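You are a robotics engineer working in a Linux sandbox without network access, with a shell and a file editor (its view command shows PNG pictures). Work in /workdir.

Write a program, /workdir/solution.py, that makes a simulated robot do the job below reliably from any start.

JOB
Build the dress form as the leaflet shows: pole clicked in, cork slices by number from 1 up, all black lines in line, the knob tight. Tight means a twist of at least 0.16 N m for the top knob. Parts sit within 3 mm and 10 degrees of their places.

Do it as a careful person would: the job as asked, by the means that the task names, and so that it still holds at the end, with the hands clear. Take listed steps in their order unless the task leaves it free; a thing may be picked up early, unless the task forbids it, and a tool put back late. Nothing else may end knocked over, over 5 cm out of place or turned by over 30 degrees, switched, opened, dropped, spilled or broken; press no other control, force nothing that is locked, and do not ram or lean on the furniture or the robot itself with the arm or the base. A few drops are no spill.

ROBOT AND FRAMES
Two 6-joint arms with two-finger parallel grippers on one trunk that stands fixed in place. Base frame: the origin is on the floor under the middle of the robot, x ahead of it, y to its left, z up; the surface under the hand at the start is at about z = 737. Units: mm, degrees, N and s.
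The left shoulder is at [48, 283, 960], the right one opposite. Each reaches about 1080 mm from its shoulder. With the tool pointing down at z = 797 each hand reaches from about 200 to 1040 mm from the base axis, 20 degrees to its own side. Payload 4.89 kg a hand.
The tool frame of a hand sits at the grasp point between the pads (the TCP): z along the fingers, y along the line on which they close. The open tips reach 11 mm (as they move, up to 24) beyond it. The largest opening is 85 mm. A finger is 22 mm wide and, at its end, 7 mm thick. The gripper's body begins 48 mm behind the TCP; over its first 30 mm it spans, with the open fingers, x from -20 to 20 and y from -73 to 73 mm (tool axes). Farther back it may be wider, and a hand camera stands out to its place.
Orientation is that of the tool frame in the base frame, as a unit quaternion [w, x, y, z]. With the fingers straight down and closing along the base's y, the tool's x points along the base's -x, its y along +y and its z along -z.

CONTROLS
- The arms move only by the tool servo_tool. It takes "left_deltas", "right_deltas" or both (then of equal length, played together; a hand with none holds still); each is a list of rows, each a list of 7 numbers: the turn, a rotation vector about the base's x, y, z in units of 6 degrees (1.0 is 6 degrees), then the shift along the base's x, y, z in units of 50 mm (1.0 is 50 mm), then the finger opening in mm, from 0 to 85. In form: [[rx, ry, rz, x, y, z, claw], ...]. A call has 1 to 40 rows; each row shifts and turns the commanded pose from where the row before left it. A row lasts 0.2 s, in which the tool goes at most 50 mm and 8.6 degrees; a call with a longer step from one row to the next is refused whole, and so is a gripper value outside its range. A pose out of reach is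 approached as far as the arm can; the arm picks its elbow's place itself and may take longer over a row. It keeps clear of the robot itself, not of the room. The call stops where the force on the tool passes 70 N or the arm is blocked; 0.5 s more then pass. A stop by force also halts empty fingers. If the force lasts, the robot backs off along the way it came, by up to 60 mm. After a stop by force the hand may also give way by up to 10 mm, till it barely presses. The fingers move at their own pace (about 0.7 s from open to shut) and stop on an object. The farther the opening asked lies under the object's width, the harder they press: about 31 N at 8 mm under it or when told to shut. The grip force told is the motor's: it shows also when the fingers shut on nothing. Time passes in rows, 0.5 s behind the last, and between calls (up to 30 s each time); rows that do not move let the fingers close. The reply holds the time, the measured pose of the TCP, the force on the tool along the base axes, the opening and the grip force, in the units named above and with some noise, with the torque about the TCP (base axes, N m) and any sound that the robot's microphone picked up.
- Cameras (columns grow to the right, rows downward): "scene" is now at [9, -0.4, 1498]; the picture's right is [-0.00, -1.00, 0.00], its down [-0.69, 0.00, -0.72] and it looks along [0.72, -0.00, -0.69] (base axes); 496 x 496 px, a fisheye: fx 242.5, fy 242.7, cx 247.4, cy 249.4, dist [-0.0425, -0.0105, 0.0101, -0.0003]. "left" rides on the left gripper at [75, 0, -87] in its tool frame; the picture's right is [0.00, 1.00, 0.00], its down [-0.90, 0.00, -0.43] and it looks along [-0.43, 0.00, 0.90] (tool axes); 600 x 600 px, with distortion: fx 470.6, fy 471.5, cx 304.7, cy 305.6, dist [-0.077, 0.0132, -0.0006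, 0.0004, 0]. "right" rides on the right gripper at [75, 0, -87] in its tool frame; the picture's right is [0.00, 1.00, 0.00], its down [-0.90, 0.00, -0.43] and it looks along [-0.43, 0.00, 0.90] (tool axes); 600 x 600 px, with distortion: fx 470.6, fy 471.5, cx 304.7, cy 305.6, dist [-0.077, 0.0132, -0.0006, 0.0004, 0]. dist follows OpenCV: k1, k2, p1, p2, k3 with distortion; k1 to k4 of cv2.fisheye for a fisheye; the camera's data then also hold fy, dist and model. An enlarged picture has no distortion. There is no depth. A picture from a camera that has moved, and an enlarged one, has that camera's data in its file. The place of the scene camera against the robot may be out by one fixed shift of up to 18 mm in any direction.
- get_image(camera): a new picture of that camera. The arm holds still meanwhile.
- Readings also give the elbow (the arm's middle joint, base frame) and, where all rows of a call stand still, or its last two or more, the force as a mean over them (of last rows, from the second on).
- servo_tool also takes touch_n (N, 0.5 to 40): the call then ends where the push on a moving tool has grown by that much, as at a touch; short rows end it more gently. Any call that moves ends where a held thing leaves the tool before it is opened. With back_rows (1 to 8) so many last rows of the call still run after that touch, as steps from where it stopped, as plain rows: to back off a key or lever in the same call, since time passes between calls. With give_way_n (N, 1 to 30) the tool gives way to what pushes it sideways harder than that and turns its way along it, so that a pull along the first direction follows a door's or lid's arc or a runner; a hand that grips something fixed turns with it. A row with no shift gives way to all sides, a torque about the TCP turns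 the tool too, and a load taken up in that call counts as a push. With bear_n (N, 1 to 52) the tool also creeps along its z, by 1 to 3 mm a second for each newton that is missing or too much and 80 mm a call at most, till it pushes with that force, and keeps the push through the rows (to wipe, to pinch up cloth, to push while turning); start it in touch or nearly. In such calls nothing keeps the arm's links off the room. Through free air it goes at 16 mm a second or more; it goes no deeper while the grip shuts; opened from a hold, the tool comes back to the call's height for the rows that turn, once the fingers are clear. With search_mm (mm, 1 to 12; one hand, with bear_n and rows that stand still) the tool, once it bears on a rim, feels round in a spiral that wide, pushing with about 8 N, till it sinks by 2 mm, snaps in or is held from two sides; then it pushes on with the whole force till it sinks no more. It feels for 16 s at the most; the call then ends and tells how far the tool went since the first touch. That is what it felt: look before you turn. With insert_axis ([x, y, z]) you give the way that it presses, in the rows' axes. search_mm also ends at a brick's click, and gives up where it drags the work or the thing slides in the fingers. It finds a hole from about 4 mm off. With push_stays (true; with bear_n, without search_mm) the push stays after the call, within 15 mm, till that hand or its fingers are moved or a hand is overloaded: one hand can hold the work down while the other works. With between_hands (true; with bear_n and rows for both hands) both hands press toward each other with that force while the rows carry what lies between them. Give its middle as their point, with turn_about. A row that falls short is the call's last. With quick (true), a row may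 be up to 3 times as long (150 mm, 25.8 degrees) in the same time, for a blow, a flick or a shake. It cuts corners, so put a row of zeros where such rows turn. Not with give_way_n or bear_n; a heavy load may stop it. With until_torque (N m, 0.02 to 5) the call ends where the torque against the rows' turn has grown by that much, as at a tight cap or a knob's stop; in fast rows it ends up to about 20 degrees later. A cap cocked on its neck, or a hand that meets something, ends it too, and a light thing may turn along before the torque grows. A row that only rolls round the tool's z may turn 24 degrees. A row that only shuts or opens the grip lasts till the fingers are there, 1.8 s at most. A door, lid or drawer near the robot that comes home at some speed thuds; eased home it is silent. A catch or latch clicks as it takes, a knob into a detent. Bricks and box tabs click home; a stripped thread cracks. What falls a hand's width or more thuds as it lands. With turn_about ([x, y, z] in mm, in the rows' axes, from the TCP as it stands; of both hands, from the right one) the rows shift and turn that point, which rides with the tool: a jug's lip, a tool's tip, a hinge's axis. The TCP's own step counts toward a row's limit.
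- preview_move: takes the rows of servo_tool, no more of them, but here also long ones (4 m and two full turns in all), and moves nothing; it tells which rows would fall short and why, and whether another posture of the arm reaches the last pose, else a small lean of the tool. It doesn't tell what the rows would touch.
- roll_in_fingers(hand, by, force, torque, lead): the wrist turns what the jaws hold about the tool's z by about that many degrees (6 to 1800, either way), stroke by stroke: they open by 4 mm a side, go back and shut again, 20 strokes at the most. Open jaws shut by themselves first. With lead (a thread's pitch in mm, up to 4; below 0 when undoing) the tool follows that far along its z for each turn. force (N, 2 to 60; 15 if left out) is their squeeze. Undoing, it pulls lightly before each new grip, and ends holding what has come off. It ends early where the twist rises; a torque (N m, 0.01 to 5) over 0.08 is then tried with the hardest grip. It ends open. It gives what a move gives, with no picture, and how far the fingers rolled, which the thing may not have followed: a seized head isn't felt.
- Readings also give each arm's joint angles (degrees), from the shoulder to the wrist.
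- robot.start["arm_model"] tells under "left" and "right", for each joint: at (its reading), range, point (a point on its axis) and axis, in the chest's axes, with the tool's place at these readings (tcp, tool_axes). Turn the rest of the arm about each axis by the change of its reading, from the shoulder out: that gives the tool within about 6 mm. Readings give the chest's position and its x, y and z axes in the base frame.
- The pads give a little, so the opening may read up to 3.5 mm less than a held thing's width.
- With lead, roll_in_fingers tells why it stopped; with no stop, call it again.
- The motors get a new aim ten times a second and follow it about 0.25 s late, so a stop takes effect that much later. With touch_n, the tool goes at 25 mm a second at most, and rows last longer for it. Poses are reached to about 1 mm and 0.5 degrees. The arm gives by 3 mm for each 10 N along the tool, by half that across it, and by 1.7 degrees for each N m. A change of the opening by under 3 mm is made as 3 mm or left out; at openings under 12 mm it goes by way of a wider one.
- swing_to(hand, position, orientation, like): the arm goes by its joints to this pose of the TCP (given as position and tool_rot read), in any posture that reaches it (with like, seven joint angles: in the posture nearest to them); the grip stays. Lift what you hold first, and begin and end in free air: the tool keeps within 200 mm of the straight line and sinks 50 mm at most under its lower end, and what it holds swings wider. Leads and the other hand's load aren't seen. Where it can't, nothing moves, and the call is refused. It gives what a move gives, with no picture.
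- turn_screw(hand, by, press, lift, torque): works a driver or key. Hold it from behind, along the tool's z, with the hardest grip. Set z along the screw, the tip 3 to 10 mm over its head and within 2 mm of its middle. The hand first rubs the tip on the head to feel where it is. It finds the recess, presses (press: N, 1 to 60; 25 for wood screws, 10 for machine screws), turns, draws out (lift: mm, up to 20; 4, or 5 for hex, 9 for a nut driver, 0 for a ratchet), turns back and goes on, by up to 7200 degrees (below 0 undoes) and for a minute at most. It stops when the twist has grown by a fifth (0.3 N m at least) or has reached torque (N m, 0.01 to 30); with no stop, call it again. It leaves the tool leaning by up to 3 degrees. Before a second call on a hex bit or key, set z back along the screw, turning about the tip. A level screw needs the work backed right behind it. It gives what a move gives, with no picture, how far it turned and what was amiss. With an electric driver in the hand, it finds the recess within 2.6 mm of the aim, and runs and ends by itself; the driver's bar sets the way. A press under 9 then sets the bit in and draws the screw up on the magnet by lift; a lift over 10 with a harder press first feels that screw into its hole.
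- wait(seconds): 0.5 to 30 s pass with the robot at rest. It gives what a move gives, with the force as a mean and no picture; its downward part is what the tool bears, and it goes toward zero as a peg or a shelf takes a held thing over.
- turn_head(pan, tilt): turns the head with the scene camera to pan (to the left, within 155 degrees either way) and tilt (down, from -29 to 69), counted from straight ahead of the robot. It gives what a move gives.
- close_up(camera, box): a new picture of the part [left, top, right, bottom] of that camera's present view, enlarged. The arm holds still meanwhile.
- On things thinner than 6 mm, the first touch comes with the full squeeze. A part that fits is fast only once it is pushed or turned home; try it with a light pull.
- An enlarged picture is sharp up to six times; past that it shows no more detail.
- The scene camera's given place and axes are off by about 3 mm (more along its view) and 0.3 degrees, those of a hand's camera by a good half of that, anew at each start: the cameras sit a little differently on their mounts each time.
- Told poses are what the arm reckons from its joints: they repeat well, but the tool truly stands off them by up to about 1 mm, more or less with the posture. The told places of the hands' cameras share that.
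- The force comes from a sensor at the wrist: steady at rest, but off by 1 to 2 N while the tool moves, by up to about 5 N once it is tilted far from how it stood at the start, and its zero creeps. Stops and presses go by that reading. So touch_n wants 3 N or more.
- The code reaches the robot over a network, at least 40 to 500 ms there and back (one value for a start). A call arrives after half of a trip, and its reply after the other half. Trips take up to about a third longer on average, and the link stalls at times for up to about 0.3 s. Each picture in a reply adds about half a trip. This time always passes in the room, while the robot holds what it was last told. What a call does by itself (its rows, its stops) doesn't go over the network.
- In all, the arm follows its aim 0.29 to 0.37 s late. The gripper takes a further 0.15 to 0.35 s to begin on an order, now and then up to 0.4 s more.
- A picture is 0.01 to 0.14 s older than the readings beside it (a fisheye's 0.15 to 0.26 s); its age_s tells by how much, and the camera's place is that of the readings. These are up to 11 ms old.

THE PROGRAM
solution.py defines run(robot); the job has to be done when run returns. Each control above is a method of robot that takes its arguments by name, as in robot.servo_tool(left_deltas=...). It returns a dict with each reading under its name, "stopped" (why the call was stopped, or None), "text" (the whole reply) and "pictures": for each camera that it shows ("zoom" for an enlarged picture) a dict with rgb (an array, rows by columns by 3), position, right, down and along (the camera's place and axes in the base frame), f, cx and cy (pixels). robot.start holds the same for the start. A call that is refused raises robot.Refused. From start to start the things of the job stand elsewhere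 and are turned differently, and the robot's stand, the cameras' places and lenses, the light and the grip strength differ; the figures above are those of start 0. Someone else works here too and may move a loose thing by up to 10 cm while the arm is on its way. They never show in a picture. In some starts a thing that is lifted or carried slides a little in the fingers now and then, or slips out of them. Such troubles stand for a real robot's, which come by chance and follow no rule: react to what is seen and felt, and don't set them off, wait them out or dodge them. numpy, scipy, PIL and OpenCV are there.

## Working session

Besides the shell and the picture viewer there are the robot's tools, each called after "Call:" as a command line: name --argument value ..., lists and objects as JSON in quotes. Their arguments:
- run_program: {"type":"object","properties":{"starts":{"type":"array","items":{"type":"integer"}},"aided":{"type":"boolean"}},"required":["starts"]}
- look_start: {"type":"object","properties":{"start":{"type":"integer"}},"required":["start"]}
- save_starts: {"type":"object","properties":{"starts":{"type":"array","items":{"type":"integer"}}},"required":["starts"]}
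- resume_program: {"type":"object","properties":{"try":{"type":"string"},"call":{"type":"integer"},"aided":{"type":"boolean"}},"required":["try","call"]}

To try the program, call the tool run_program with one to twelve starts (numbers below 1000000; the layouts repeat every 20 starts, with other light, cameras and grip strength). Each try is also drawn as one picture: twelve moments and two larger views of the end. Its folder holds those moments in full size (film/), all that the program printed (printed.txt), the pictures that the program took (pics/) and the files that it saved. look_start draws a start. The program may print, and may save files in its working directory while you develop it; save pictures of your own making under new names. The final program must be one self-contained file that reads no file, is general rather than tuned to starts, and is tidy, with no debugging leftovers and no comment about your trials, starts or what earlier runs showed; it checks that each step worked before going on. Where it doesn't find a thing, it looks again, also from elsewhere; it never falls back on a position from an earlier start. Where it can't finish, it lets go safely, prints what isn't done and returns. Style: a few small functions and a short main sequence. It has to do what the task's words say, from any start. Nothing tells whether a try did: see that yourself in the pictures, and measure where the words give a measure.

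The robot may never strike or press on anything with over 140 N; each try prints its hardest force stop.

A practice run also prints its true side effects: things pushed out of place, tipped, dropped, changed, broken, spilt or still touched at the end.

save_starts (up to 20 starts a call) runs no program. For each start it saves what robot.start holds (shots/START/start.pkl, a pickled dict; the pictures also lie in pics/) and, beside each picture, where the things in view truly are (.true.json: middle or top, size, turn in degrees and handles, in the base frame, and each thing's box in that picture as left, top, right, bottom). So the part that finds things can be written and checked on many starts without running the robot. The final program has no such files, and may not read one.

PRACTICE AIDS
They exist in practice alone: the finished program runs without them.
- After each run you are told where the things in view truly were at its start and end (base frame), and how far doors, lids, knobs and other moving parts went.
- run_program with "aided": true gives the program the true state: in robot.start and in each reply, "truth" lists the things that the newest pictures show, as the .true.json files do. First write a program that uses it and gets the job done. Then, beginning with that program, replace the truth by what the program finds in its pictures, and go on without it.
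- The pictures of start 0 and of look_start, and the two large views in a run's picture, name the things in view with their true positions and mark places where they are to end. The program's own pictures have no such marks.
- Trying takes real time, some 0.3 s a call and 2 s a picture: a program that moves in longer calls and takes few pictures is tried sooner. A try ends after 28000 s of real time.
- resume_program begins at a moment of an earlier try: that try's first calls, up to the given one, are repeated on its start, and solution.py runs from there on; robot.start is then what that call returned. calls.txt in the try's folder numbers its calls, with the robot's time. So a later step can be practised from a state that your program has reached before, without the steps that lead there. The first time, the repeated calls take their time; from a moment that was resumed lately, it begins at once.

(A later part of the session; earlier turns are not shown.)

View /tmp/a.png

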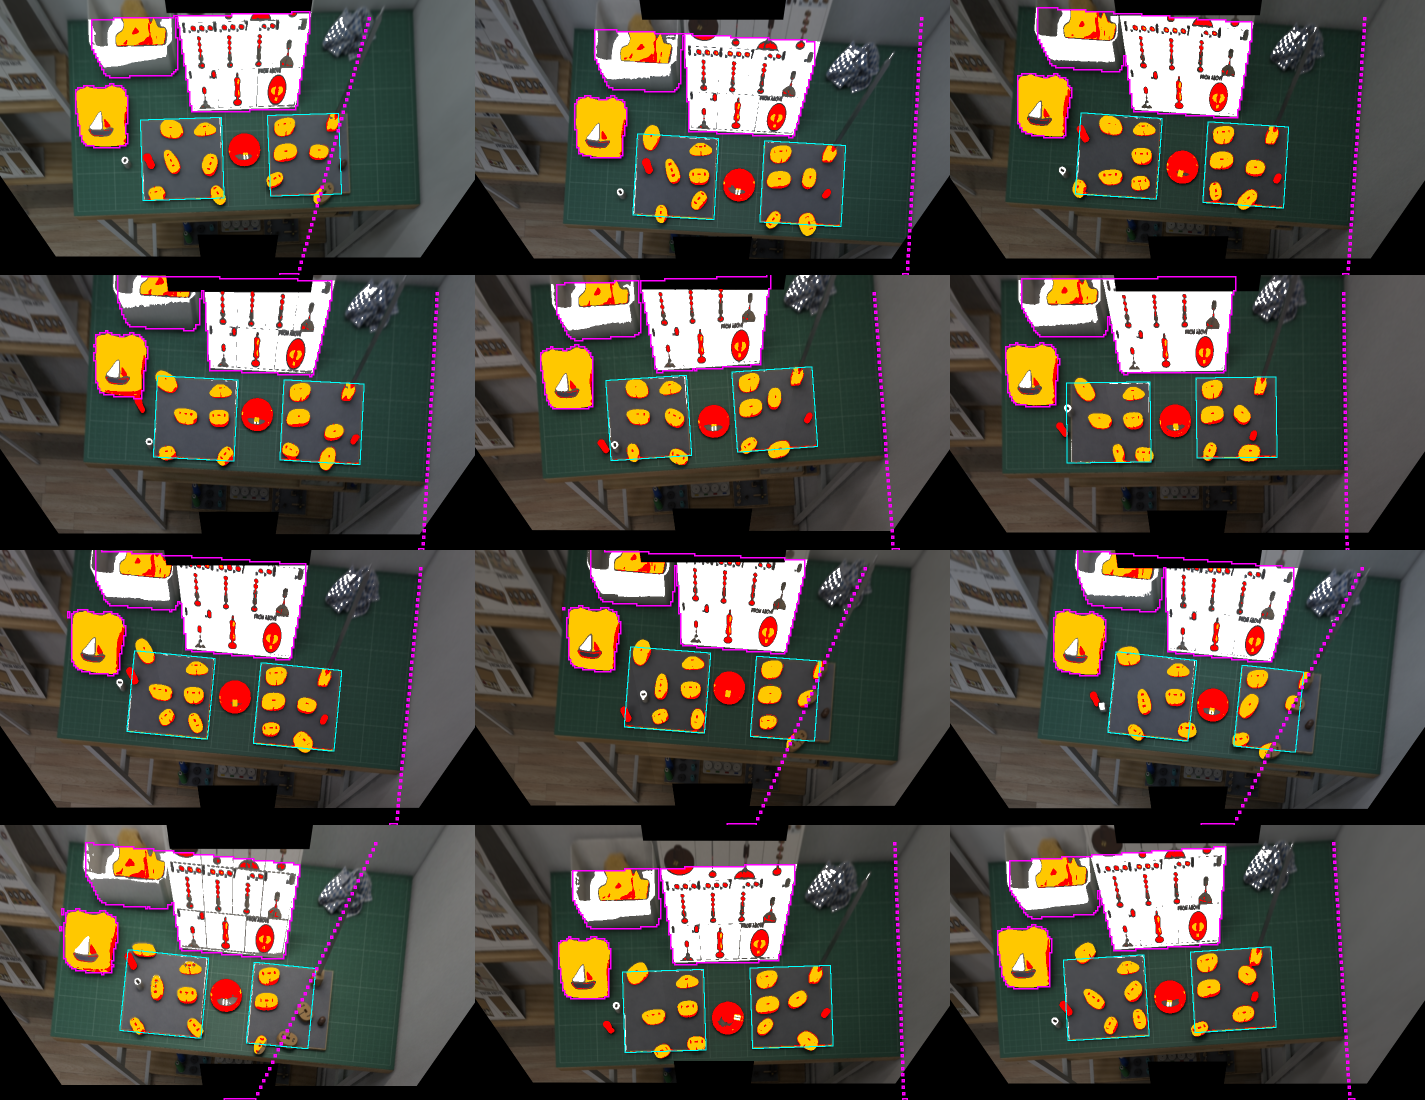

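```bash
cd /workdir && wc -l dev/p*.py && cat dev/p1.py
```

```text
  304 dev/p1.py
  290 dev/p1_region.py
  173 dev/p2.py
  270 dev/p3.py
  323 dev/p4.py
 1360 total
"""Builds the dress form: pole, collar, cork slices 1 to 11, neck piece and knob.

Parts are found by fitting their outlines to the pictures. Every pose is a 4 x 4 matrix in the
base frame (mm). A part's own frame lies in the middle of its slot on its lower face, with x
along the slot, z up and the black line towards -y.
"""
from collections import namedtuple
from contextlib import suppress
from functools import cache
from itertools import product

import cv2
import numpy as np
from scipy.spatial import cKDTree
from scipy.spatial.transform import Rotation

# ---------------------------------------------------------------- geometry

UP = np.array([0.0, 0.0, 1.0])


def frame(place=(0, 0, 0), yaw=0, pitch=0, roll=0):
    pose = np.eye(4)
    pose[:3, :3] = Rotation.from_euler("ZYX", [yaw, pitch, roll], degrees=True).as_matrix()
    pose[:3, 3] = place
    return pose


def moved(pose, shift):
    pose = pose.copy()
    pose[:3, 3] += shift
    return pose


def turned(pose, turn, pivot):
    change = frame(pivot)
    change[:3, :3] = Rotation.from_rotvec(turn, degrees=True).as_matrix()
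    return change @ moved(pose, -pivot)


def placed(pose, points):
    return np.asarray(points) @ pose[:3, :3].T + pose[:3, 3]


def yaw_of(pose):
    return np.degrees(np.arctan2(pose[1, 0], pose[0, 0]))


def tilt_of(pose):
    return np.degrees(np.arccos(np.clip(pose[2, 2], -1, 1)))


def wrapped(angle):
    return (angle + 180) % 360 - 180


def unit(vectors):
    return vectors / (np.linalg.norm(vectors, axis=-1, keepdims=True) + 1e-9)


def ring(z, side, front=None, back=None, power=2):
    """A level oval that reaches so far to the sides, front and back; a high power squares it."""
    angles = np.linspace(0, 2 * np.pi, 48, endpoint=False)
    c, s = np.cos(angles), np.sin(angles)
    r = (abs(c) ** power + abs(s) ** power) ** (-1 / power)
    return np.c_[side * r * c, np.where(s < 0, front or side, back or side) * r * s, np.full(48, z)]


def oblong(z, half, near, far):
    return np.array([[-half, near, z], [half, near, z], [half, far, z], [-half, far, z]], float)


def beads(polygon, gap):
    """Evenly spaced points round a closed polygon, and its direction at each of them."""
    sides = np.roll(polygon, -1, 0) - polygon
    ends = np.cumsum(np.linalg.norm(sides, axis=1))
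    gap = min(gap, ends[-1] / 24)
    way = np.arange(gap / 2, ends[-1], gap)
    i = np.searchsorted(ends, way)
    return polygon[i] + sides[i] - unit(sides[i]) * (ends[i] - way)[:, None], unit(sides[i])


# ---------------------------------------------------------------- the parts of the kit

SLICES = tuple(range(1, 12))
SLOT = 7.3, 4.3  # half length and half width
# The body's cross sections from the hips up (side, front, back); a slice lies between two.
SECTIONS = [(46, 28, 30.3), (44.9, 26.3, 31.4), (43, 25.8, 30.6), (38, 24.3, 26), (32.5, 22.3, 21.7),
            (30.9, 22, 19.9), (33.9, 24.5, 21.5), (37.4, 29.9, 22.9), (39.5, 33.6, 23.8),
            (41.8, 28.2, 23.7), (46.4, 20.8, 21.2), (27.2, 16.2, 16.7)]
# The other parts, as the arguments of their rings from the bottom up.
PROFILES = {"collar": [(0, 15.4), (1, 16), (35, 16), (36, 15)],
            "neck": [(0, 12.8), (1, 13.5), (21, 13.5), (22, 13.3)],
            "knob": [(0, 13.5), (15, 13.5), (19, 11.6), (22, 9.5), (24, 3)],
            "foot": [(0, 65), (8, 65), (17, 23), (40, 17)],
            "block": [(0, 20, 20, 20, 7.5), (30, 20, 20, 20, 7.5)],
            "pole": [(0, 7, 4, 4, 40), (249, 7, 4, 4, 40), (256, 3), (268, 2.3)],
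            "pole end": [(0, 7, 4, 4, 40), (25, 7, 4, 4, 40)],
            "pin": [(0, 7, 4, 4, 40), (19, 2.3)]}
# Outlines of the printed figures, in fifths of a millimetre.
FIGURES = {
    ".": "0,16 0,1 15,1 15,16",
    "0": "21,84 7,80 0,68 0,15 7,4 21,0 35,4 42,15 42,68 35,80/21,70 25,67 25,18 21,14 16,18 16,67",
    "1": "16,83 0,71 0,61 10,63 10,1 26,1 26,83",
    "2": "12,84 2,74 0,52 16,52 17,66 21,69 26,67 26,56 23,46 2,18 0,1 42,1 42,16 19,16 42,48 "
         "43,71 32,83",
    "3": "25,84 10,81 2,74 0,59 16,59 21,70 26,63 25,56 18,52 17,40 23,37 25,30 23,15 17,16 "
         "16,32 0,31 2,8 14,0 33,3 41,14 41,36 36,46 41,54 42,69 38,79",
    "4": "16,83 0,27 0,14 24,14 25,1 41,1 41,14 45,14 45,27 41,27 41,83/24,71 25,27 14,27",
    "5": "2,82 2,40 15,40 19,47 25,46 25,17 21,15 17,18 15,31 0,31 1,11 10,2 27,0 37,6 42,18 "
         "42,45 36,57 26,61 17,57 17,68 40,68 40,82",
    "6": "20,84 7,80 1,67 0,24 2,11 8,3 21,0 35,3 42,16 42,40 34,51 16,50 16,68 24,71 28,60 "
         "41,60 41,74 34,81/21,39 26,35 26,18 22,14 16,17 16,34",
    "7": "41,83 0,83 0,69 24,69 8,27 3,1 21,1 26,30 41,68",
    "8": "20,84 5,80 0,70 0,56 5,47 0,38 0,16 7,4 21,0 35,4 41,16 41,39 36,47 41,55 41,71 35,81"
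         "/21,40 26,36 26,19 21,15 16,19 16,37/21,71 27,62 21,51 15,62",
    "9": "20,84 9,81 2,72 0,53 3,38 12,32 26,35 26,18 22,15 18,16 16,25 1,25 2,11 8,3 20,0 35,3 "
         "42,16 43,58 40,75 32,82/18,69 25,67 26,50 20,46 17,52"}
MATERIALS = {"foot": "dark", "collar": "dark", "knob": "dark", "neck": "white", "block": "cork"}
# For each material, a mix of red, green and blue in which it stands out from boards and mat.
TINTS = {"cork": (1, 0, -1), "dark": (1, -1.6, 0.5), "white": (1, 0, 0), "metal": (0, 0, 0)}


def label(name):
    return f"slice {name}" if name in SLICES else f"the {name}"


def material(name):
    return "cork" if name in SLICES else MATERIALS.get(name, "metal")


def printed(number, z):
    """The outlines of a slice's number on both sides of its slot."""
    outlines, x = [], 0
    for figure in str(number) + "." * (number in (6, 9)):
        loops = [np.array([p.split(",") for p in loop.split()], float) / 5 + (x, -8.4)
                 for loop in FIGURES[figure].split("/")]
        outlines += [np.c_[loop, np.full(len(loop), z)] for loop in loops]
        x = loops[0][:, 0].max() + 1.1
    middle = {4: 22.5, 5: 21, 11: 17}.get(number, 23)
    return [loop + (side * middle - (x - 1.1) / 2, 0, 0) for side in (-1, 1) for loop in outlines]


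@cache
def shape(name):
    """A part's rings from the bottom up, and the outlines of its dark marks."""
    a, b = SLOT
    if name in SLICES:
        rings = [ring(0, *SECTIONS[name - 1], 2.4), ring(16, *SECTIONS[name], 2.4)]
        line = oblong(16, 1.5, rings[1][:, 1].min(), -6.2)
        return np.array(rings), [oblong(16, a, -b, b), line, *printed(name, 16)]
    rings = np.array([ring(*section) for section in PROFILES[name]])
    top = rings[-1, 0, 2]
    marks = [oblong(top, a + 1.3, -b - 1.3, b + 1.3), oblong(top - 1.4, a, -b, b)]
    if name == "foot":
        marks.append(oblong(16.7, 1.5, -48, -25))
    return rings, marks if name in ("foot", "block", "collar", "neck") else []


def body(name):
    return shape(name)[0].reshape(-1, 3)


def height(name):
    return body(name)[:, 2].max()


def middle_of(name, pose):
    return placed(pose, UP * height(name) / 2)


def resting(name, place, yaw, pitch=0):
    """The pose of a part that rests on a place, turned and tipped by these angles."""
    pose = frame(yaw=yaw, pitch=pitch)
    return moved(pose, place - np.r_[middle_of(name, pose)[:2], placed(pose, body(name))[:, 2].min()])


def ways_to_rest(name, place):
    """The poses in which a part may be found on a place."""
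    if name in SLICES or name == "foot":
        return [resting(name, place, yaw) for yaw in range(0, 360, 15)]
    upright = [resting(name, place, yaw) for yaw in range(0, 1 if name == "knob" else 180, 30)]
    tipped = {"knob": 360, "block": 0}.get(name, 180)
    return upright + [resting(name, place, yaw, 90) for yaw in range(0, tipped, 20)]


# ---------------------------------------------------------------- fitting parts to pictures

# What a fit may change: shifts along x, y and z, then turns about them.
ANY_WAY, UPRIGHT, ON_LEVEL = (1, 1, 1, 1, 1, 1), (1, 1, 1, 0, 0, 1), (1, 1, 0, 0, 0, 1)


def score_of(fit):
    return fit[0]


def sampled(image, pixels, outside=np.nan):
    return cv2.remap(image, pixels.astype(np.float32), None, cv2.INTER_LINEAR,
                     borderValue=(np.ones(3) * outside).tolist())


class View:
    """An undistorted picture with its camera."""

    def __init__(self, picture, camera_error=0):
        self.rgb = cv2.GaussianBlur(picture["rgb"].astype(np.float32), (0, 0), 1.0)
        self.eye, self.f = np.add(picture["position"], camera_error), picture["f"]
        lens = [[self.f, 0, picture["cx"]], [0, self.f, picture["cy"]], [0, 0, 1]]
        self.lens = np.array(lens) @ [picture["right"], picture["down"], picture["along"]]
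        dy, dx = np.gradient(cv2.GaussianBlur(self.rgb, (0, 0), 1.0), axis=(0, 1))
        grain = np.dstack([(dx * dx - dy * dy).sum(2), (2 * dx * dy).sum(2)])
        self.grain = grain / (np.linalg.norm(grain, axis=2, keepdims=True) + 12) ** 0.8

    def pixels(self, points):
        q = (points - self.eye) @ self.lens.T
        return (q[..., :2] / q[..., 2:]).astype(np.float32)

    def scale(self, point):
        """Pixels to the millimetre at a point."""
        return self.f / ((point - self.eye) @ self.lens[2])

    def edges(self, name, pose):
        """Points on the part's visible edges, their directions, and which lie round dark marks."""
        rings, marks = shape(name)
        hull = cv2.convexHull(self.pixels(placed(pose, body(name))), returnPoints=False)[:, 0]
        loops = [body(name)[hull]]
        if (marks or name == "pin") and unit(self.eye - pose[:3, 3]) @ pose[:3, 2] > 0.45:
            loops += [rings[-1], *marks]
        points, ways = zip(*[beads(loop, 1.3 if i > 1 else 2) for i, loop in enumerate(loops)])
        dark = np.concatenate([np.full(len(p), i > 1) for i, p in enumerate(points)])
        return placed(pose, np.vstack(points)), np.vstack(ways) @ pose[:3, :3].T, dark

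    def slide(self, name, poses, reach):
        """Shifts each pose, level and by up to reach, to where edges and colour match best."""
        middle = middle_of(name, poses[0])
        centre, scale = self.pixels(middle), self.scale(middle)
        size = int(np.linalg.norm(body(name) - UP * height(name) / 2, axis=1).max() * 1.2) + 4
        steps = np.arange(-size - reach, size + reach + 1) * scale
        grid = np.dstack(np.meshgrid(steps, steps)) + centre
        grain = sampled(cv2.GaussianBlur(self.grain, (0, 0), 1.2 * scale), grid, 0)
        tint = sampled(self.rgb, grid, self.rgb.mean((0, 1))) @ TINTS[material(name)]
        edge_matches, tint_matches = [], []
        for pose in poses:
            points, ways, _ = self.edges(name, pose)
            dx, dy = unit(self.pixels(points + ways) - self.pixels(points)).T
            at = np.int32(np.rint((self.pixels(points) - centre) / scale + size).clip(0, 2 * size))
            lines = np.zeros((2 * size + 1, 2 * size + 1, 2), np.float32)
            filled = cv2.fillPoly(lines[..., 0].copy(), [cv2.convexHull(at)], 1)
            lines[at[:, 1], at[:, 0]] = np.c_[dy * dy - dx * dx, -2 * dx * dy] / len(at) ** 0.5
            edge_matches.append(cv2.matchTemplate(grain, lines, cv2.TM_CCORR))
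            tint_matches.append(cv2.matchTemplate(np.float32(tint), filled, cv2.TM_CCOEFF_NORMED))
        found = []
        for pose, match in zip(poses, edge_matches / (np.max(edge_matches) + 1e-6) + tint_matches):
            _, best, _, (u, v) = cv2.minMaxLoc(match)
            ray = np.linalg.solve(self.lens, [*grid[v + size, u + size], 1])
            found.append((best, moved(pose, self.eye - middle + ray * (middle - self.eye)[2] / ray[2])))
        return [pose for _, pose in sorted(found, key=score_of, reverse=True)]

    def misses(self, points, ways, dark, reach):
        """For each edge point: its normal, how far along that the picture's edge is, how clear."""
        pixels, scale = self.pixels(points), self.scale(points.mean(0))
        normals = unit(self.pixels(points + ways) - pixels)[:, None, ::-1] * (-1, 1)
        steps = np.linspace(-reach, reach, 31) * scale
        probes = pixels[:, None] + normals * steps[:, None]
        rise = np.nan_to_num(sampled(self.rgb, probes + normals) - sampled(self.rgb, probes - normals))
        rise = np.where(dark[:, None], rise.sum(2) / 1.7, np.linalg.norm(rise, axis=2))
        best = (rise * (1 - 0.5 * (steps / steps[-1]) ** 2)).argmax(1)[:, None]
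        top = np.take_along_axis(rise, best, 1)
        peak = np.maximum(rise - 0.6 * top, 0) * (abs(steps - steps[best]) < 3) + 1e-9
        clear = np.clip(top[:, 0] / 4 - 0.5, 0, 1)
        return normals[:, 0] / scale, peak @ steps / peak.sum(1) / scale, clear

    def refine(self, name, pose, free):
        """Pulls a pose onto the picture's edges. Gives the share of edges that fit, and the pose."""
        coarse = max(1.0, 2 / self.scale(pose[:3, 3]))
        for reach in np.geomspace(3, 0.8, 7) * coarse:
            points, ways, dark = self.edges(name, pose)
            normals, miss, clear = self.misses(points, ways, dark, reach)
            middle = points.mean(0)
            nudges = [*np.eye(3), *np.cross(np.radians(np.eye(3))[:, None], points - middle)]
            effect = np.array([((self.pixels(points + nudge) - self.pixels(points)) * normals).sum(1)
                               for nudge in nudges]).T * free
            step = np.zeros(6)
            for spread in reach * np.array([1, 0.5, 0.25, 0.2]):
                weighted = effect.T * clear / (1 + ((miss - effect @ step) / spread) ** 2) ** 2
                step = np.linalg.solve(weighted @ effect + 0.05 * reach * np.eye(6), weighted @ miss)
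            pose = moved(turned(pose, step[3:], middle), step[:3])
        points, ways, dark = self.edges(name, pose)
        _, miss, clear = self.misses(points, ways, dark, coarse)
        if not dark.any() and material(name) != "metal":
            inward = 3 * unit(middle - points)
            inside, outside = sampled(self.rgb, self.pixels(np.array([points + inward, points - inward])))
            clear = clear * np.where((inside - outside) @ TINTS[material(name)] > 2, 1, 0.4)
        return np.average(clear / (1 + (miss / 0.35 / coarse) ** 4), weights=1 + dark), pose

    def fit(self, name, guesses, reach, free=ANY_WAY):
        """The best fit of a part from some guesses of its pose, as a score and a pose."""
        starts = self.slide(name, guesses, reach)[:4 if name in SLICES else 24] + guesses[:1]
        best = max((self.refine(name, pose, free) for pose in starts), key=score_of)
        for nudge, sign in product(np.diag([3, 3, 0, 14, 14, 0]) * free, (1, -1)):
            if best[0] < 0.85 and nudge.any():
                start = turned(best[1], sign * nudge[3:], placed(best[1], UP * height(name)))
                best = max(best, self.refine(name, moved(start, sign * nudge[:3]), free), key=score_of)
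        return best
```

```bash
cd /workdir && cat dev/p2.py dev/p3.py
```

```text
# ---------------------------------------------------------------- the arms

CAMERA = np.array([75.0, 0.0, -87.0])  # a hand's camera in its tool frame


class Trouble(Exception):
    """A step did not work."""


def tool(place, bearing=180, tilt=0):
    """A tool pose: fingers down, camera towards the bearing; tilt swings the fingers that way."""
    return frame(place, bearing, -tilt, 180)


def backed(pose, distance):
    return pose @ frame((0, 0, -distance))


def tip_reach(opening):
    return np.sqrt(57.15 ** 2 - (opening / 2 - 5) ** 2) - 32.2


def gripper_balls(opening):
    """Balls (x, y, z, radius) that fill the gripper and its camera, in the tool frame."""
    w, tip = opening / 2, tip_reach(opening)
    half = [(x, w + 3.5, tip - back, 3.5) for x in (-8.5, 0, 8.5) for back in (3, 11, 19)]
    half += [(x, w + r, tip - back, r) for x in (-4, 4) for back, r in ((27, 8), (42, 12), (58, 15))]
    half += [(0, w / 2 + 33, -66, 20), (0, 15, -68, 21), (0, 40, -92, 24), (-36, 12, -100, 22),
             (80, 6, -100, 17)]
    middle = [(55, 0, -112, 16), (0, 0, -125, 44), (0, 0, -165, 48), (0, 0, -200, 50)]
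    return np.vstack([half, np.multiply(half, (1, -1, 1, 1)), middle])


def line(start, end, long_way=False, gap=11.5):
    """Closely spaced poses from start to end; the bearing turns the short or the long way round."""
    a, b = (np.r_[p[:3, 3], Rotation.from_matrix(p[:3, :3]).as_euler("ZYX", degrees=True)]
            for p in (start, end))
    change = np.r_[(b - a)[:3], wrapped((b - a)[3:])]
    change[3] -= 360 * long_way * np.sign(change[3].round(3))
    count = int(max(np.linalg.norm(change[:3]) / gap, abs(change[3:]).sum() / 2.05)) + 1
    steps = a + np.linspace(0, 1, count + 1)[1:, None] * change
    poses = np.tile(np.eye(4), (count, 1, 1))
    poses[:, :3, :3] = Rotation.from_euler("ZYX", steps[:, 3:], degrees=True).as_matrix()
    poses[:, :3, 3] = steps[:, :3]
    return poses


def strides(poses):
    """Every fourth pose of a line, ending on its last."""
    return list(poses[(len(poses) - 1) % 4::4])


class Hand:
    def __init__(self, robot, name):
        self.robot, self.name, self.reading = robot, name, robot.start
        self.side = 1 if name == "left" else -1
        self.shoulder = np.array([60, 420 * self.side, 960])
        self.home = tool((400, 300 * self.side, 1300))
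        self.camera_error = np.zeros(3)
        self.claw = 85
        self.load = self.held = None  # the name of the part in the fingers, its pose in the tool

    def read(self, key):
        return np.array(self.reading[f"{self.name}_{key}"])

    @property
    def pose(self):
        pose = frame(self.read("position"))
        pose[:3, :3] = Rotation.from_quat(self.read("tool_rot"), scalar_first=True).as_matrix()
        return pose

    def holding_at(self, pose):
        """The tool pose that brings the load to a pose."""
        return pose @ np.linalg.inv(self.held)

    def arm_balls(self, poses):
        """Balls that fill wrist and forearm at these poses, and the mm or degrees to their limits."""
        x, z = poses[:, :3, 0], poses[:, :3, 2]
        wrist = poses[:, :3, 3] - 242 * z - self.shoulder
        radius = np.maximum(np.hypot(wrist[:, 0], wrist[:, 1]), 135)
        heading = np.arctan2(wrist[:, 1], wrist[:, 0]) + self.side * np.arcsin(134 / radius)
        left = np.c_[-np.sin(heading), np.cos(heading), 0 * heading]
        outward = unit(np.cross(z, left))
        inner = wrist - 100 * outward
        outer = inner + 134 * self.side * left
        span = np.linalg.norm(outer, axis=1, keepdims=True).clip(200, 816)
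        along = (425 ** 2 - 392 ** 2 + span ** 2) / (2 * span)
        elbow = unit(outer) * along + np.cross(unit(outer), left) * np.sqrt(425 ** 2 - along ** 2)
        centres = np.stack([wrist, inner, *np.linspace(outer, elbow, 6)], 1) + self.shoulder
        roll, swing = np.degrees(np.arccos(np.clip([(x * outward).sum(1), abs((z * left).sum(1))], -1, 1)))
        spare = np.min([810 - span[:, 0], span[:, 0] - 230, radius - 230, roll - 7, swing - 26], 0)
        return np.dstack([centres, np.full(centres.shape[:2], 70)]), spare

    def play(self, poses, **options):
        """Moves through the poses, one to a row. Gives the reason if it was stopped."""
        rows = [[*Rotation.from_matrix(b[:3, :3] @ a[:3, :3].T).as_rotvec(degrees=True) / 6,
                 *(b - a)[:3, 3] / 50, self.claw] for a, b in zip([self.pose, *poses], poses)]
        for i in range(0, len(rows), 40):
            deltas = {f"{self.name}_deltas": np.array(rows[i:i + 40]).round(5).tolist()}
            self.reading = self.robot.servo_tool(**deltas, **options)
            stopped = self.reading["stopped"]
            if self.load and (self.read("grip_width") < 4 or "left the tool" in str(stopped)):
                self.load = None
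                raise Trouble("it slipped out of the fingers")
            if stopped:
                return stopped
        return None

    def glide(self, *goals):
        """Moves straight from goal to goal through free air."""
        self.follow([line(a, b) for a, b in zip([self.pose, *goals], goals)])

    def follow(self, legs):
        stopped = self.play(sum(map(strides, legs), []) + [legs[-1][-1]])
        if stopped:
            raise Trouble(f"the {self.name} hand was stopped: {stopped}")

    def feel(self, goal, newtons):
        """Moves slowly towards the goal until it touches. Gives the distance that is left."""
        self.play(list(line(self.pose, goal, gap=6.5)), touch_n=newtons)
        return np.linalg.norm((goal - self.pose)[:3, 3])

    def force(self):
        self.play([self.pose] * 2)
        return self.read("mean force")

    def open_to(self, width):
        self.load, self.claw = None, min(float(width), 85)
        self.play([self.pose])

    def let_go(self):
        self.open_to(self.read("grip_width") + 14)
        self.glide(backed(self.pose, 70))

    def lower(self, level):
        """Lowers the load to a level, yielding to sideways pushes. Gives the distance left."""
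        rest = self.force()
        for _ in range(8):
            self.feel(moved(self.pose, UP * (level - 6 - (self.pose @ self.held)[2, 3])), 6)
            left = (self.pose @ self.held)[2, 3] - level
            if left < 3:
                break
            sideways = (self.force() - rest) * (1, 1, 0)
            if np.linalg.norm(sideways) < 1.5:
                break
            self.play([moved(self.pose, 0.7 * unit(sideways) + 2 * UP)])
        return left

    def look(self, point, radius):
        """An enlarged picture of what lies within a radius of a point."""
        lens = self.robot.start["pictures"][self.name]
        x, y, z = placed(np.linalg.inv(self.pose), point) - CAMERA
        scale, size = lens["f"] / (0.903 * z - 0.43 * x), len(lens["rgb"])
        half = min(radius * scale, size / 2)
        middle = lens["cx"] + scale * y, lens["cy"] - scale * (0.903 * x + 0.43 * z)
        middle = np.clip(middle, half, size - half)
        box = [int(v) for v in (*(middle - half), *(middle + half))]
        picture = self.robot.close_up(camera=self.name, box=box)["pictures"]["zoom"]
        return View(picture, self.pose[:3, :3] @ self.camera_error)

    def sight(self, name, guess, reach, free, least):
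        """Looks for a part near a guess of its pose; the fit has to score at least so much."""
        view = self.look(middle_of(name, guess), abs(body(name)[:, :2]).max() + reach + 12)
        score, pose = view.fit(name, [guess], reach, free)
        if score < least:
            raise Trouble(f"{label(name)} is not where it was expected")
        return pose

    def check_load(self, free=ANY_WAY):
        """Sees how the load really sits in the fingers."""
        self.held = np.linalg.inv(self.pose) @ self.sight(self.load, self.pose @ self.held, 12, free, 0.4)


# ---------------------------------------------------------------- the bench and what lies on it

CELL = 2
CHART = np.dstack(np.mgrid[250:1350:CELL, -950:950:CELL])  # x and y of the cells of a top view
BOARD = 10  # thickness of the felt boards
SURE = {"block": 0.5, "foot": 0.6, "collar": 0.65, "neck": 0.58, "knob": 0.6, **dict.fromkeys(SLICES, 0.77)}


def cells(points):
    index = ((np.asarray(points)[..., :2] - CHART[0, 0]) / CELL).round().astype(int)
    return tuple(np.moveaxis(index.clip(0, np.subtract(CHART.shape[:2], 1)), -1, 0))


def grown(mask, mm):
    """A mask widened by so much, or narrowed for less than 0."""
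    change = cv2.dilate if mm > 0 else cv2.erode
    return change(np.uint8(mask), np.ones((2 * abs(mm) // CELL + 1,) * 2, np.uint8)) > 0


def painted(hulls):
    mask = np.zeros(CHART.shape[:2], np.uint8)
    for corners in hulls:
        cv2.fillConvexPoly(mask, cv2.convexHull(np.int32(corners)), 1)
    return mask > 0


def largest(mask, count):
    outlines, _ = cv2.findContours(np.uint8(grown(grown(mask, -4), 4)), cv2.RETR_EXTERNAL,
                                   cv2.CHAIN_APPROX_SIMPLE)
    return sorted(outlines, key=cv2.contourArea)[-count:]


def colour_areas(rgb):
    """Sorts a top view by colour, measured against the green mat."""
    light = np.log(rgb + 4)
    light -= np.median(light[light[..., 1] - light[..., 0] > 0.25], 0)
    bright = light[..., 1]
    red, blue = light[..., 0] - bright, light[..., 2] - bright
    table = painted(largest(red < 0.25, 1))
    grey, warm = table & (red > 0.3) & (red < 0.55), table & (red > 0.55)
    felt = largest(grey & (blue > 0.1) & (bright < 0.42), 2)
    cork = warm & (blue < -0.12) & (bright > -0.4)
    return {"table": table, "mat": red < 0.25, "cork": cork, "dark": warm & ~cork & (bright < 0.2),
            "white": grey & (bright > 0.45),
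            "boards": grown(painted([cv2.boxPoints(cv2.minAreaRect(c)) for c in felt]), 8)}


def room_points(areas, table):
    """Points on the things that stand round the work, and on the wall along the table's right."""
    other = areas["table"] & ~areas["mat"] & ~grown(areas["boards"], 6)
    count, labels = cv2.connectedComponents(np.uint8(grown(grown(other, -72), 90) & other))
    points = []
    for thing in (labels == i for i in range(1, count)):
        if areas["cork"][thing].mean() > 0.4:
            heights = thing * 72.0  # folded cloth
        else:
            heights = thing * np.minimum(3.2 * CELL * thing.cumsum(0), 280)  # the leaflet leans back
        xy, heights = CHART[::4, ::4][thing[::4, ::4]], heights[::4, ::4][thing[::4, ::4]]
        points += [np.c_[xy, table + heights * share] for share in (0.5, 0.95, 1)]
    rows = np.flatnonzero(areas["table"].any(1))[120:-120]
    edge = np.polyfit(CHART[rows, 0, 0], CHART[0, areas["table"][rows].argmax(1), 1], 1)
    x, z = np.mgrid[0:1300:25, table:1600:25].reshape(2, -1)
    return np.vstack([*points, np.c_[x, np.polyval(edge, x), z]])


@cache
def skin(name):
    """Points all over a part's surface."""
    rings = shape(name)[0]
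    rings = [rings[0] * UP, *rings, rings[-1] * UP]
    points = np.vstack([np.linspace(a, b, int(abs(a - b).max() / 4) + 2).reshape(-1, 3)
                        for a, b in zip(rings, rings[1:])])
    return points[np.unique((points / 4).round(), axis=0, return_index=True)[1]]


class Bench:
    """Keeps track of the parts, and moves the hands among them."""

    def __init__(self, robot):
        self.robot, self.hands = robot, [Hand(robot, "left"), Hand(robot, "right")]
        self.table = 737.0  # roughly, until it is measured
        self.scene_error = np.zeros(3)
        self.parts, self.built, self.pins = {}, [], {}
        self.areas = {"boards": np.zeros(CHART.shape[:2], bool)}
        self.room, self.tree, self.tree_of = np.zeros((0, 3)), None, None

    def ground(self, points):
        return self.table + BOARD * self.areas["boards"][cells(points)]

    def nearest_hands(self, place):
        return sorted(self.hands, key=lambda hand: -hand.side * place[1])

    def obstacles(self, without=None):
        others = {name: pose for name, pose in self.parts.items() if name != without}
        state = [id(self.room)] + [(name, pose.tobytes()) for name, pose in others.items()]
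        if state != self.tree_of:
            skins = [placed(pose, skin(name)) for name, pose in others.items()]
            self.tree, self.tree_of = cKDTree(np.vstack([self.room, *skins])), state
        return self.tree

    def clear(self, hand, poses, balls, margin, without=None):
        """Whether the hand reaches all poses, and keeps that margin from everything."""
        poses, margin = np.asarray(poses), np.reshape(margin, (-1, 1))
        arm, spare = hand.arm_balls(poses)
        if np.any(spare[:, None] < np.minimum(margin, 4)):
            return False
        centres = np.hstack([arm[..., :3], balls[:, :3] @ poses[:, :3, :3].mT + poses[:, None, :3, 3]])
        radii = np.r_[arm[0, :, 3], balls[:, 3]]
        if np.any(centres[..., 2] - radii - self.ground(centres) < margin / 2):
            return False
        gaps, _ = self.obstacles(without).query(centres, distance_upper_bound=90)
        return bool(np.all(gaps - radii >= margin))

    def detours(self, hand, goal):
        """Lists of poses by way of which the goal may be reached, the shortest first."""
        start, routes = hand.pose, [[]]
        top = max(start[2, 3], goal[2, 3])
        for level, pull in product((top, top + 60, self.table + 150, self.table + 350), (0, 100, 220)):
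            a, b = (moved(p, pull * unit((hand.home - p)[:3, 3] * (1, 1, 0)) + UP * (level - p[2, 3]))
                    for p in (start, goal))
            routes += [[a], [b], [a, b], [moved(start, 60 * UP), a, b, moved(goal, 40 * UP)]]
        routes = [np.array([start, *route, goal]) for route in routes]
        return sorted(routes, key=lambda r: np.linalg.norm(np.diff(r[:, :3, 3], axis=0), axis=1).sum())

    def go(self, hand, goal):
        """Takes the hand to a goal by a free way, with the other hand out of it."""
        for other in self.hands:
            if other is not hand and goal is not hand.home:
                self.park(other)
        balls = np.vstack([gripper_balls(hand.read("grip_width")), gripper_balls(hand.claw)])
        if hand.load:
            points = placed(hand.held, skin(hand.load)[::7])
            balls = np.vstack([balls, np.c_[points, np.zeros(len(points))]])
        for route, long_way in product(self.detours(hand, goal), (False, True)):
            legs = [line(a, b, long_way) for a, b in zip(route, route[1:])]
            poses = np.vstack(legs)
            from_ends = np.linalg.norm(poses[:, None, :3, 3] - route[[0, -1], :3, 3], axis=2).min(1)
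            turning = np.minimum(np.arange(len(poses)), np.arange(len(poses))[::-1])
            if self.clear(hand, poses, balls, np.minimum(0.25 * from_ends + turning - 5, 18)):
                return hand.follow(legs)
        raise Trouble(f"no free way for the {hand.name} hand")

    def park(self, hand):
        if not np.allclose(hand.pose[:3, 3], hand.home[:3, 3], atol=10):
            self.go(hand, hand.home)

    def hidden_by(self, names):
        """The cells that these parts cover in the scene camera's view."""
        rays = [placed(self.parts[name], body(name)) - self.eye for name in names]
        spots = [self.eye + r * (self.table + BOARD - self.eye[2]) / r[:, 2:] for r in rays]
        return painted([np.transpose(cells(points)[::-1]) for points in spots])

    def survey(self):
        """Charts the bench with the scene camera, and forgets the parts that have gone."""
        for hand in self.hands:
            self.park(hand)
        size = len(self.robot.start["pictures"]["scene"]["rgb"])
        boxes = [[int(size * v) for v in (x, 0.37, x + 0.28, 0.65)] for x in (0.13, 0.36, 0.59)]
        views = [View(self.robot.close_up(camera="scene", box=box)["pictures"]["zoom"], self.scene_error)
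                 for box in boxes]
        plane = np.dstack([CHART, np.full(CHART.shape[:2], self.table + BOARD)])
        self.eye = views[0].eye
        self.areas = colour_areas(np.max([sampled(v.rgb, v.pixels(plane), 0) for v in views], 0))
        if not self.built:
            self.room = room_points(self.areas, self.table)
        for name in set(self.parts) - {"foot", "block", "pole", *self.built}:
            if self.areas[material(name)][self.hidden_by([name])].mean() < 0.12:
                del self.parts[name]
        return views

    def leads(self, name):
        """Places to look for a part: unexplained patches of its colour, then all over the table."""
        tried = np.zeros(CHART.shape[:2], bool)
        size = int(np.ptp(body(name)[:, 1]) * 0.7 / CELL)
        for _ in range(16):
            patches = self.areas[material(name)] & ~grown(self.hidden_by(self.parts), 4)
            cluttered = np.zeros(tried.shape, bool)
            cluttered[cells(self.room)] = True
            weight = cv2.blur(np.float32(patches & ~grown(cluttered, 8) & ~tried), (size, size))
            _, best, _, (j, i) = cv2.minMaxLoc(cv2.blur(weight, (size, size)))
            if best < 0.12:
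                break
            tried |= np.linalg.norm(CHART - CHART[i, j], axis=2) < 20
            yield CHART[i, j], 30
        places = CHART[30::60, ::60][grown(self.areas["table"], 30)[30::60, ::60]]
        middle = self.parts.get("foot", frame((700, 0, 0)))[:2, 3]
        yield from ((place, 70) for place in sorted(places, key=lambda p: np.linalg.norm(p - middle)))

    def glance(self, place, radius):
        """A picture of a place from above the height of the pole; None if no hand gets there."""
        for short, hand in product(range(0, 240, 40), self.nearest_hands(place)):
            spot = place[:2] - (25, 0) + short * unit(hand.home[:2, 3] - place[:2])
            pose = tool((*spot, self.table + 335))
            if self.clear(hand, [pose], gripper_balls(85), 10) and not hand.load:
                hand.claw = 85
                self.go(hand, pose)
                return hand.look(place, radius)
        return None

    def settled(self, name, pose):
        """Sets a part that stands level or lies on its side exactly on the ground."""
        sunk = self.ground(middle_of(name, pose)) - placed(pose, body(name))[:, 2].min()
        if abs(sunk) > 8 or 4 < tilt_of(pose) < 80:
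            return pose
        if tilt_of(pose) > 80:
            return moved(pose, UP * sunk)
        return frame((*placed(pose, UP * height(name))[:2], self.ground(pose[:3, 3])), yaw_of(pose))

    def search(self, name):
        """Looks at one lead after another until the part is found; notes others on the way."""
        for spot, reach in self.leads(name):
            place = np.r_[spot, self.ground(spot)]
            view = self.glance(place, reach + (75 if name == "foot" else 55))
            if view is None:
                continue
            kin = [n for n in SURE if n not in self.parts and material(n) == material(name)]
            fits = [(*view.fit(n, ways_to_rest(n, place), reach, ANY_WAY if n in SLICES else UPRIGHT), n)
                    for n in kin]
            score, pose, seen = max(fits, key=score_of)
            if score > SURE[seen] and all(np.linalg.norm((pose - p)[:3, 3]) > 14 for p in self.parts.values()):
                self.parts[seen] = pose if seen == "foot" else self.settled(seen, pose)
            if name in self.parts:
                return
        raise Trouble(f"{label(name)} is nowhere to be seen")

    def find(self, name):
        if name not in self.parts:
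            self.survey()
            self.search(name)
        return self.parts[name]

    def calibrate(self, hand):
        """Finds the offset of a hand's camera from two opposite views of a slice.

        Gives the height at which this camera sees the boards."""
        level = [n for n in SLICES if np.isclose(self.parts[n][2, 3], self.table + BOARD)]
        level.sort(key=lambda n: np.linalg.norm(self.parts[n][:2, 3] - (650, 200 * hand.side)))
        for name, bearing in product(level, (90, 130)):
            poses = [tool(placed(self.parts[name], 90 * UP), bearing + half) for half in (0, 180)]
            if not self.clear(hand, poses, gripper_balls(85), 15):
                continue
            with suppress(Trouble):
                tops = []
                for pose in poses:
                    self.go(hand, pose)
                    tops.append(placed(hand.sight(name, self.parts[name], 15, UPRIGHT, SURE[name]), 16 * UP))
                hand.camera_error[:2] = ((tops[1] - tops[0]) @ poses[0][:3, :3])[:2] / 2
                return np.mean(tops, 0)[2] - 16
        return self.table + BOARD

    def take_stock(self):
        """Finds every part and the table's height, and brings the cameras into agreement."""
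        self.robot.turn_head(pan=0, tilt=45)
        foot = self.find("foot")
        self.table = foot[2, 3]
        _, seen = max((view.fit("foot", [foot], 30, UPRIGHT) for view in self.survey()), key=score_of)
        self.scene_error = (foot - seen)[:3, 3]
        self.survey()
        for name in (*SLICES, "block", "knob", "collar", "neck"):
            if name not in self.parts:
                self.search(name)
        self.parts["pole"] = self.parts["block"]
        levels = [self.calibrate(hand) for hand in self.hands]
        for hand, level in zip(self.hands, levels):
            hand.camera_error[2] = level - np.mean(levels)
        rise = np.mean(levels) - BOARD - self.table
        self.table += rise
        self.parts = {name: moved(pose, UP * rise) for name, pose in self.parts.items()}
```

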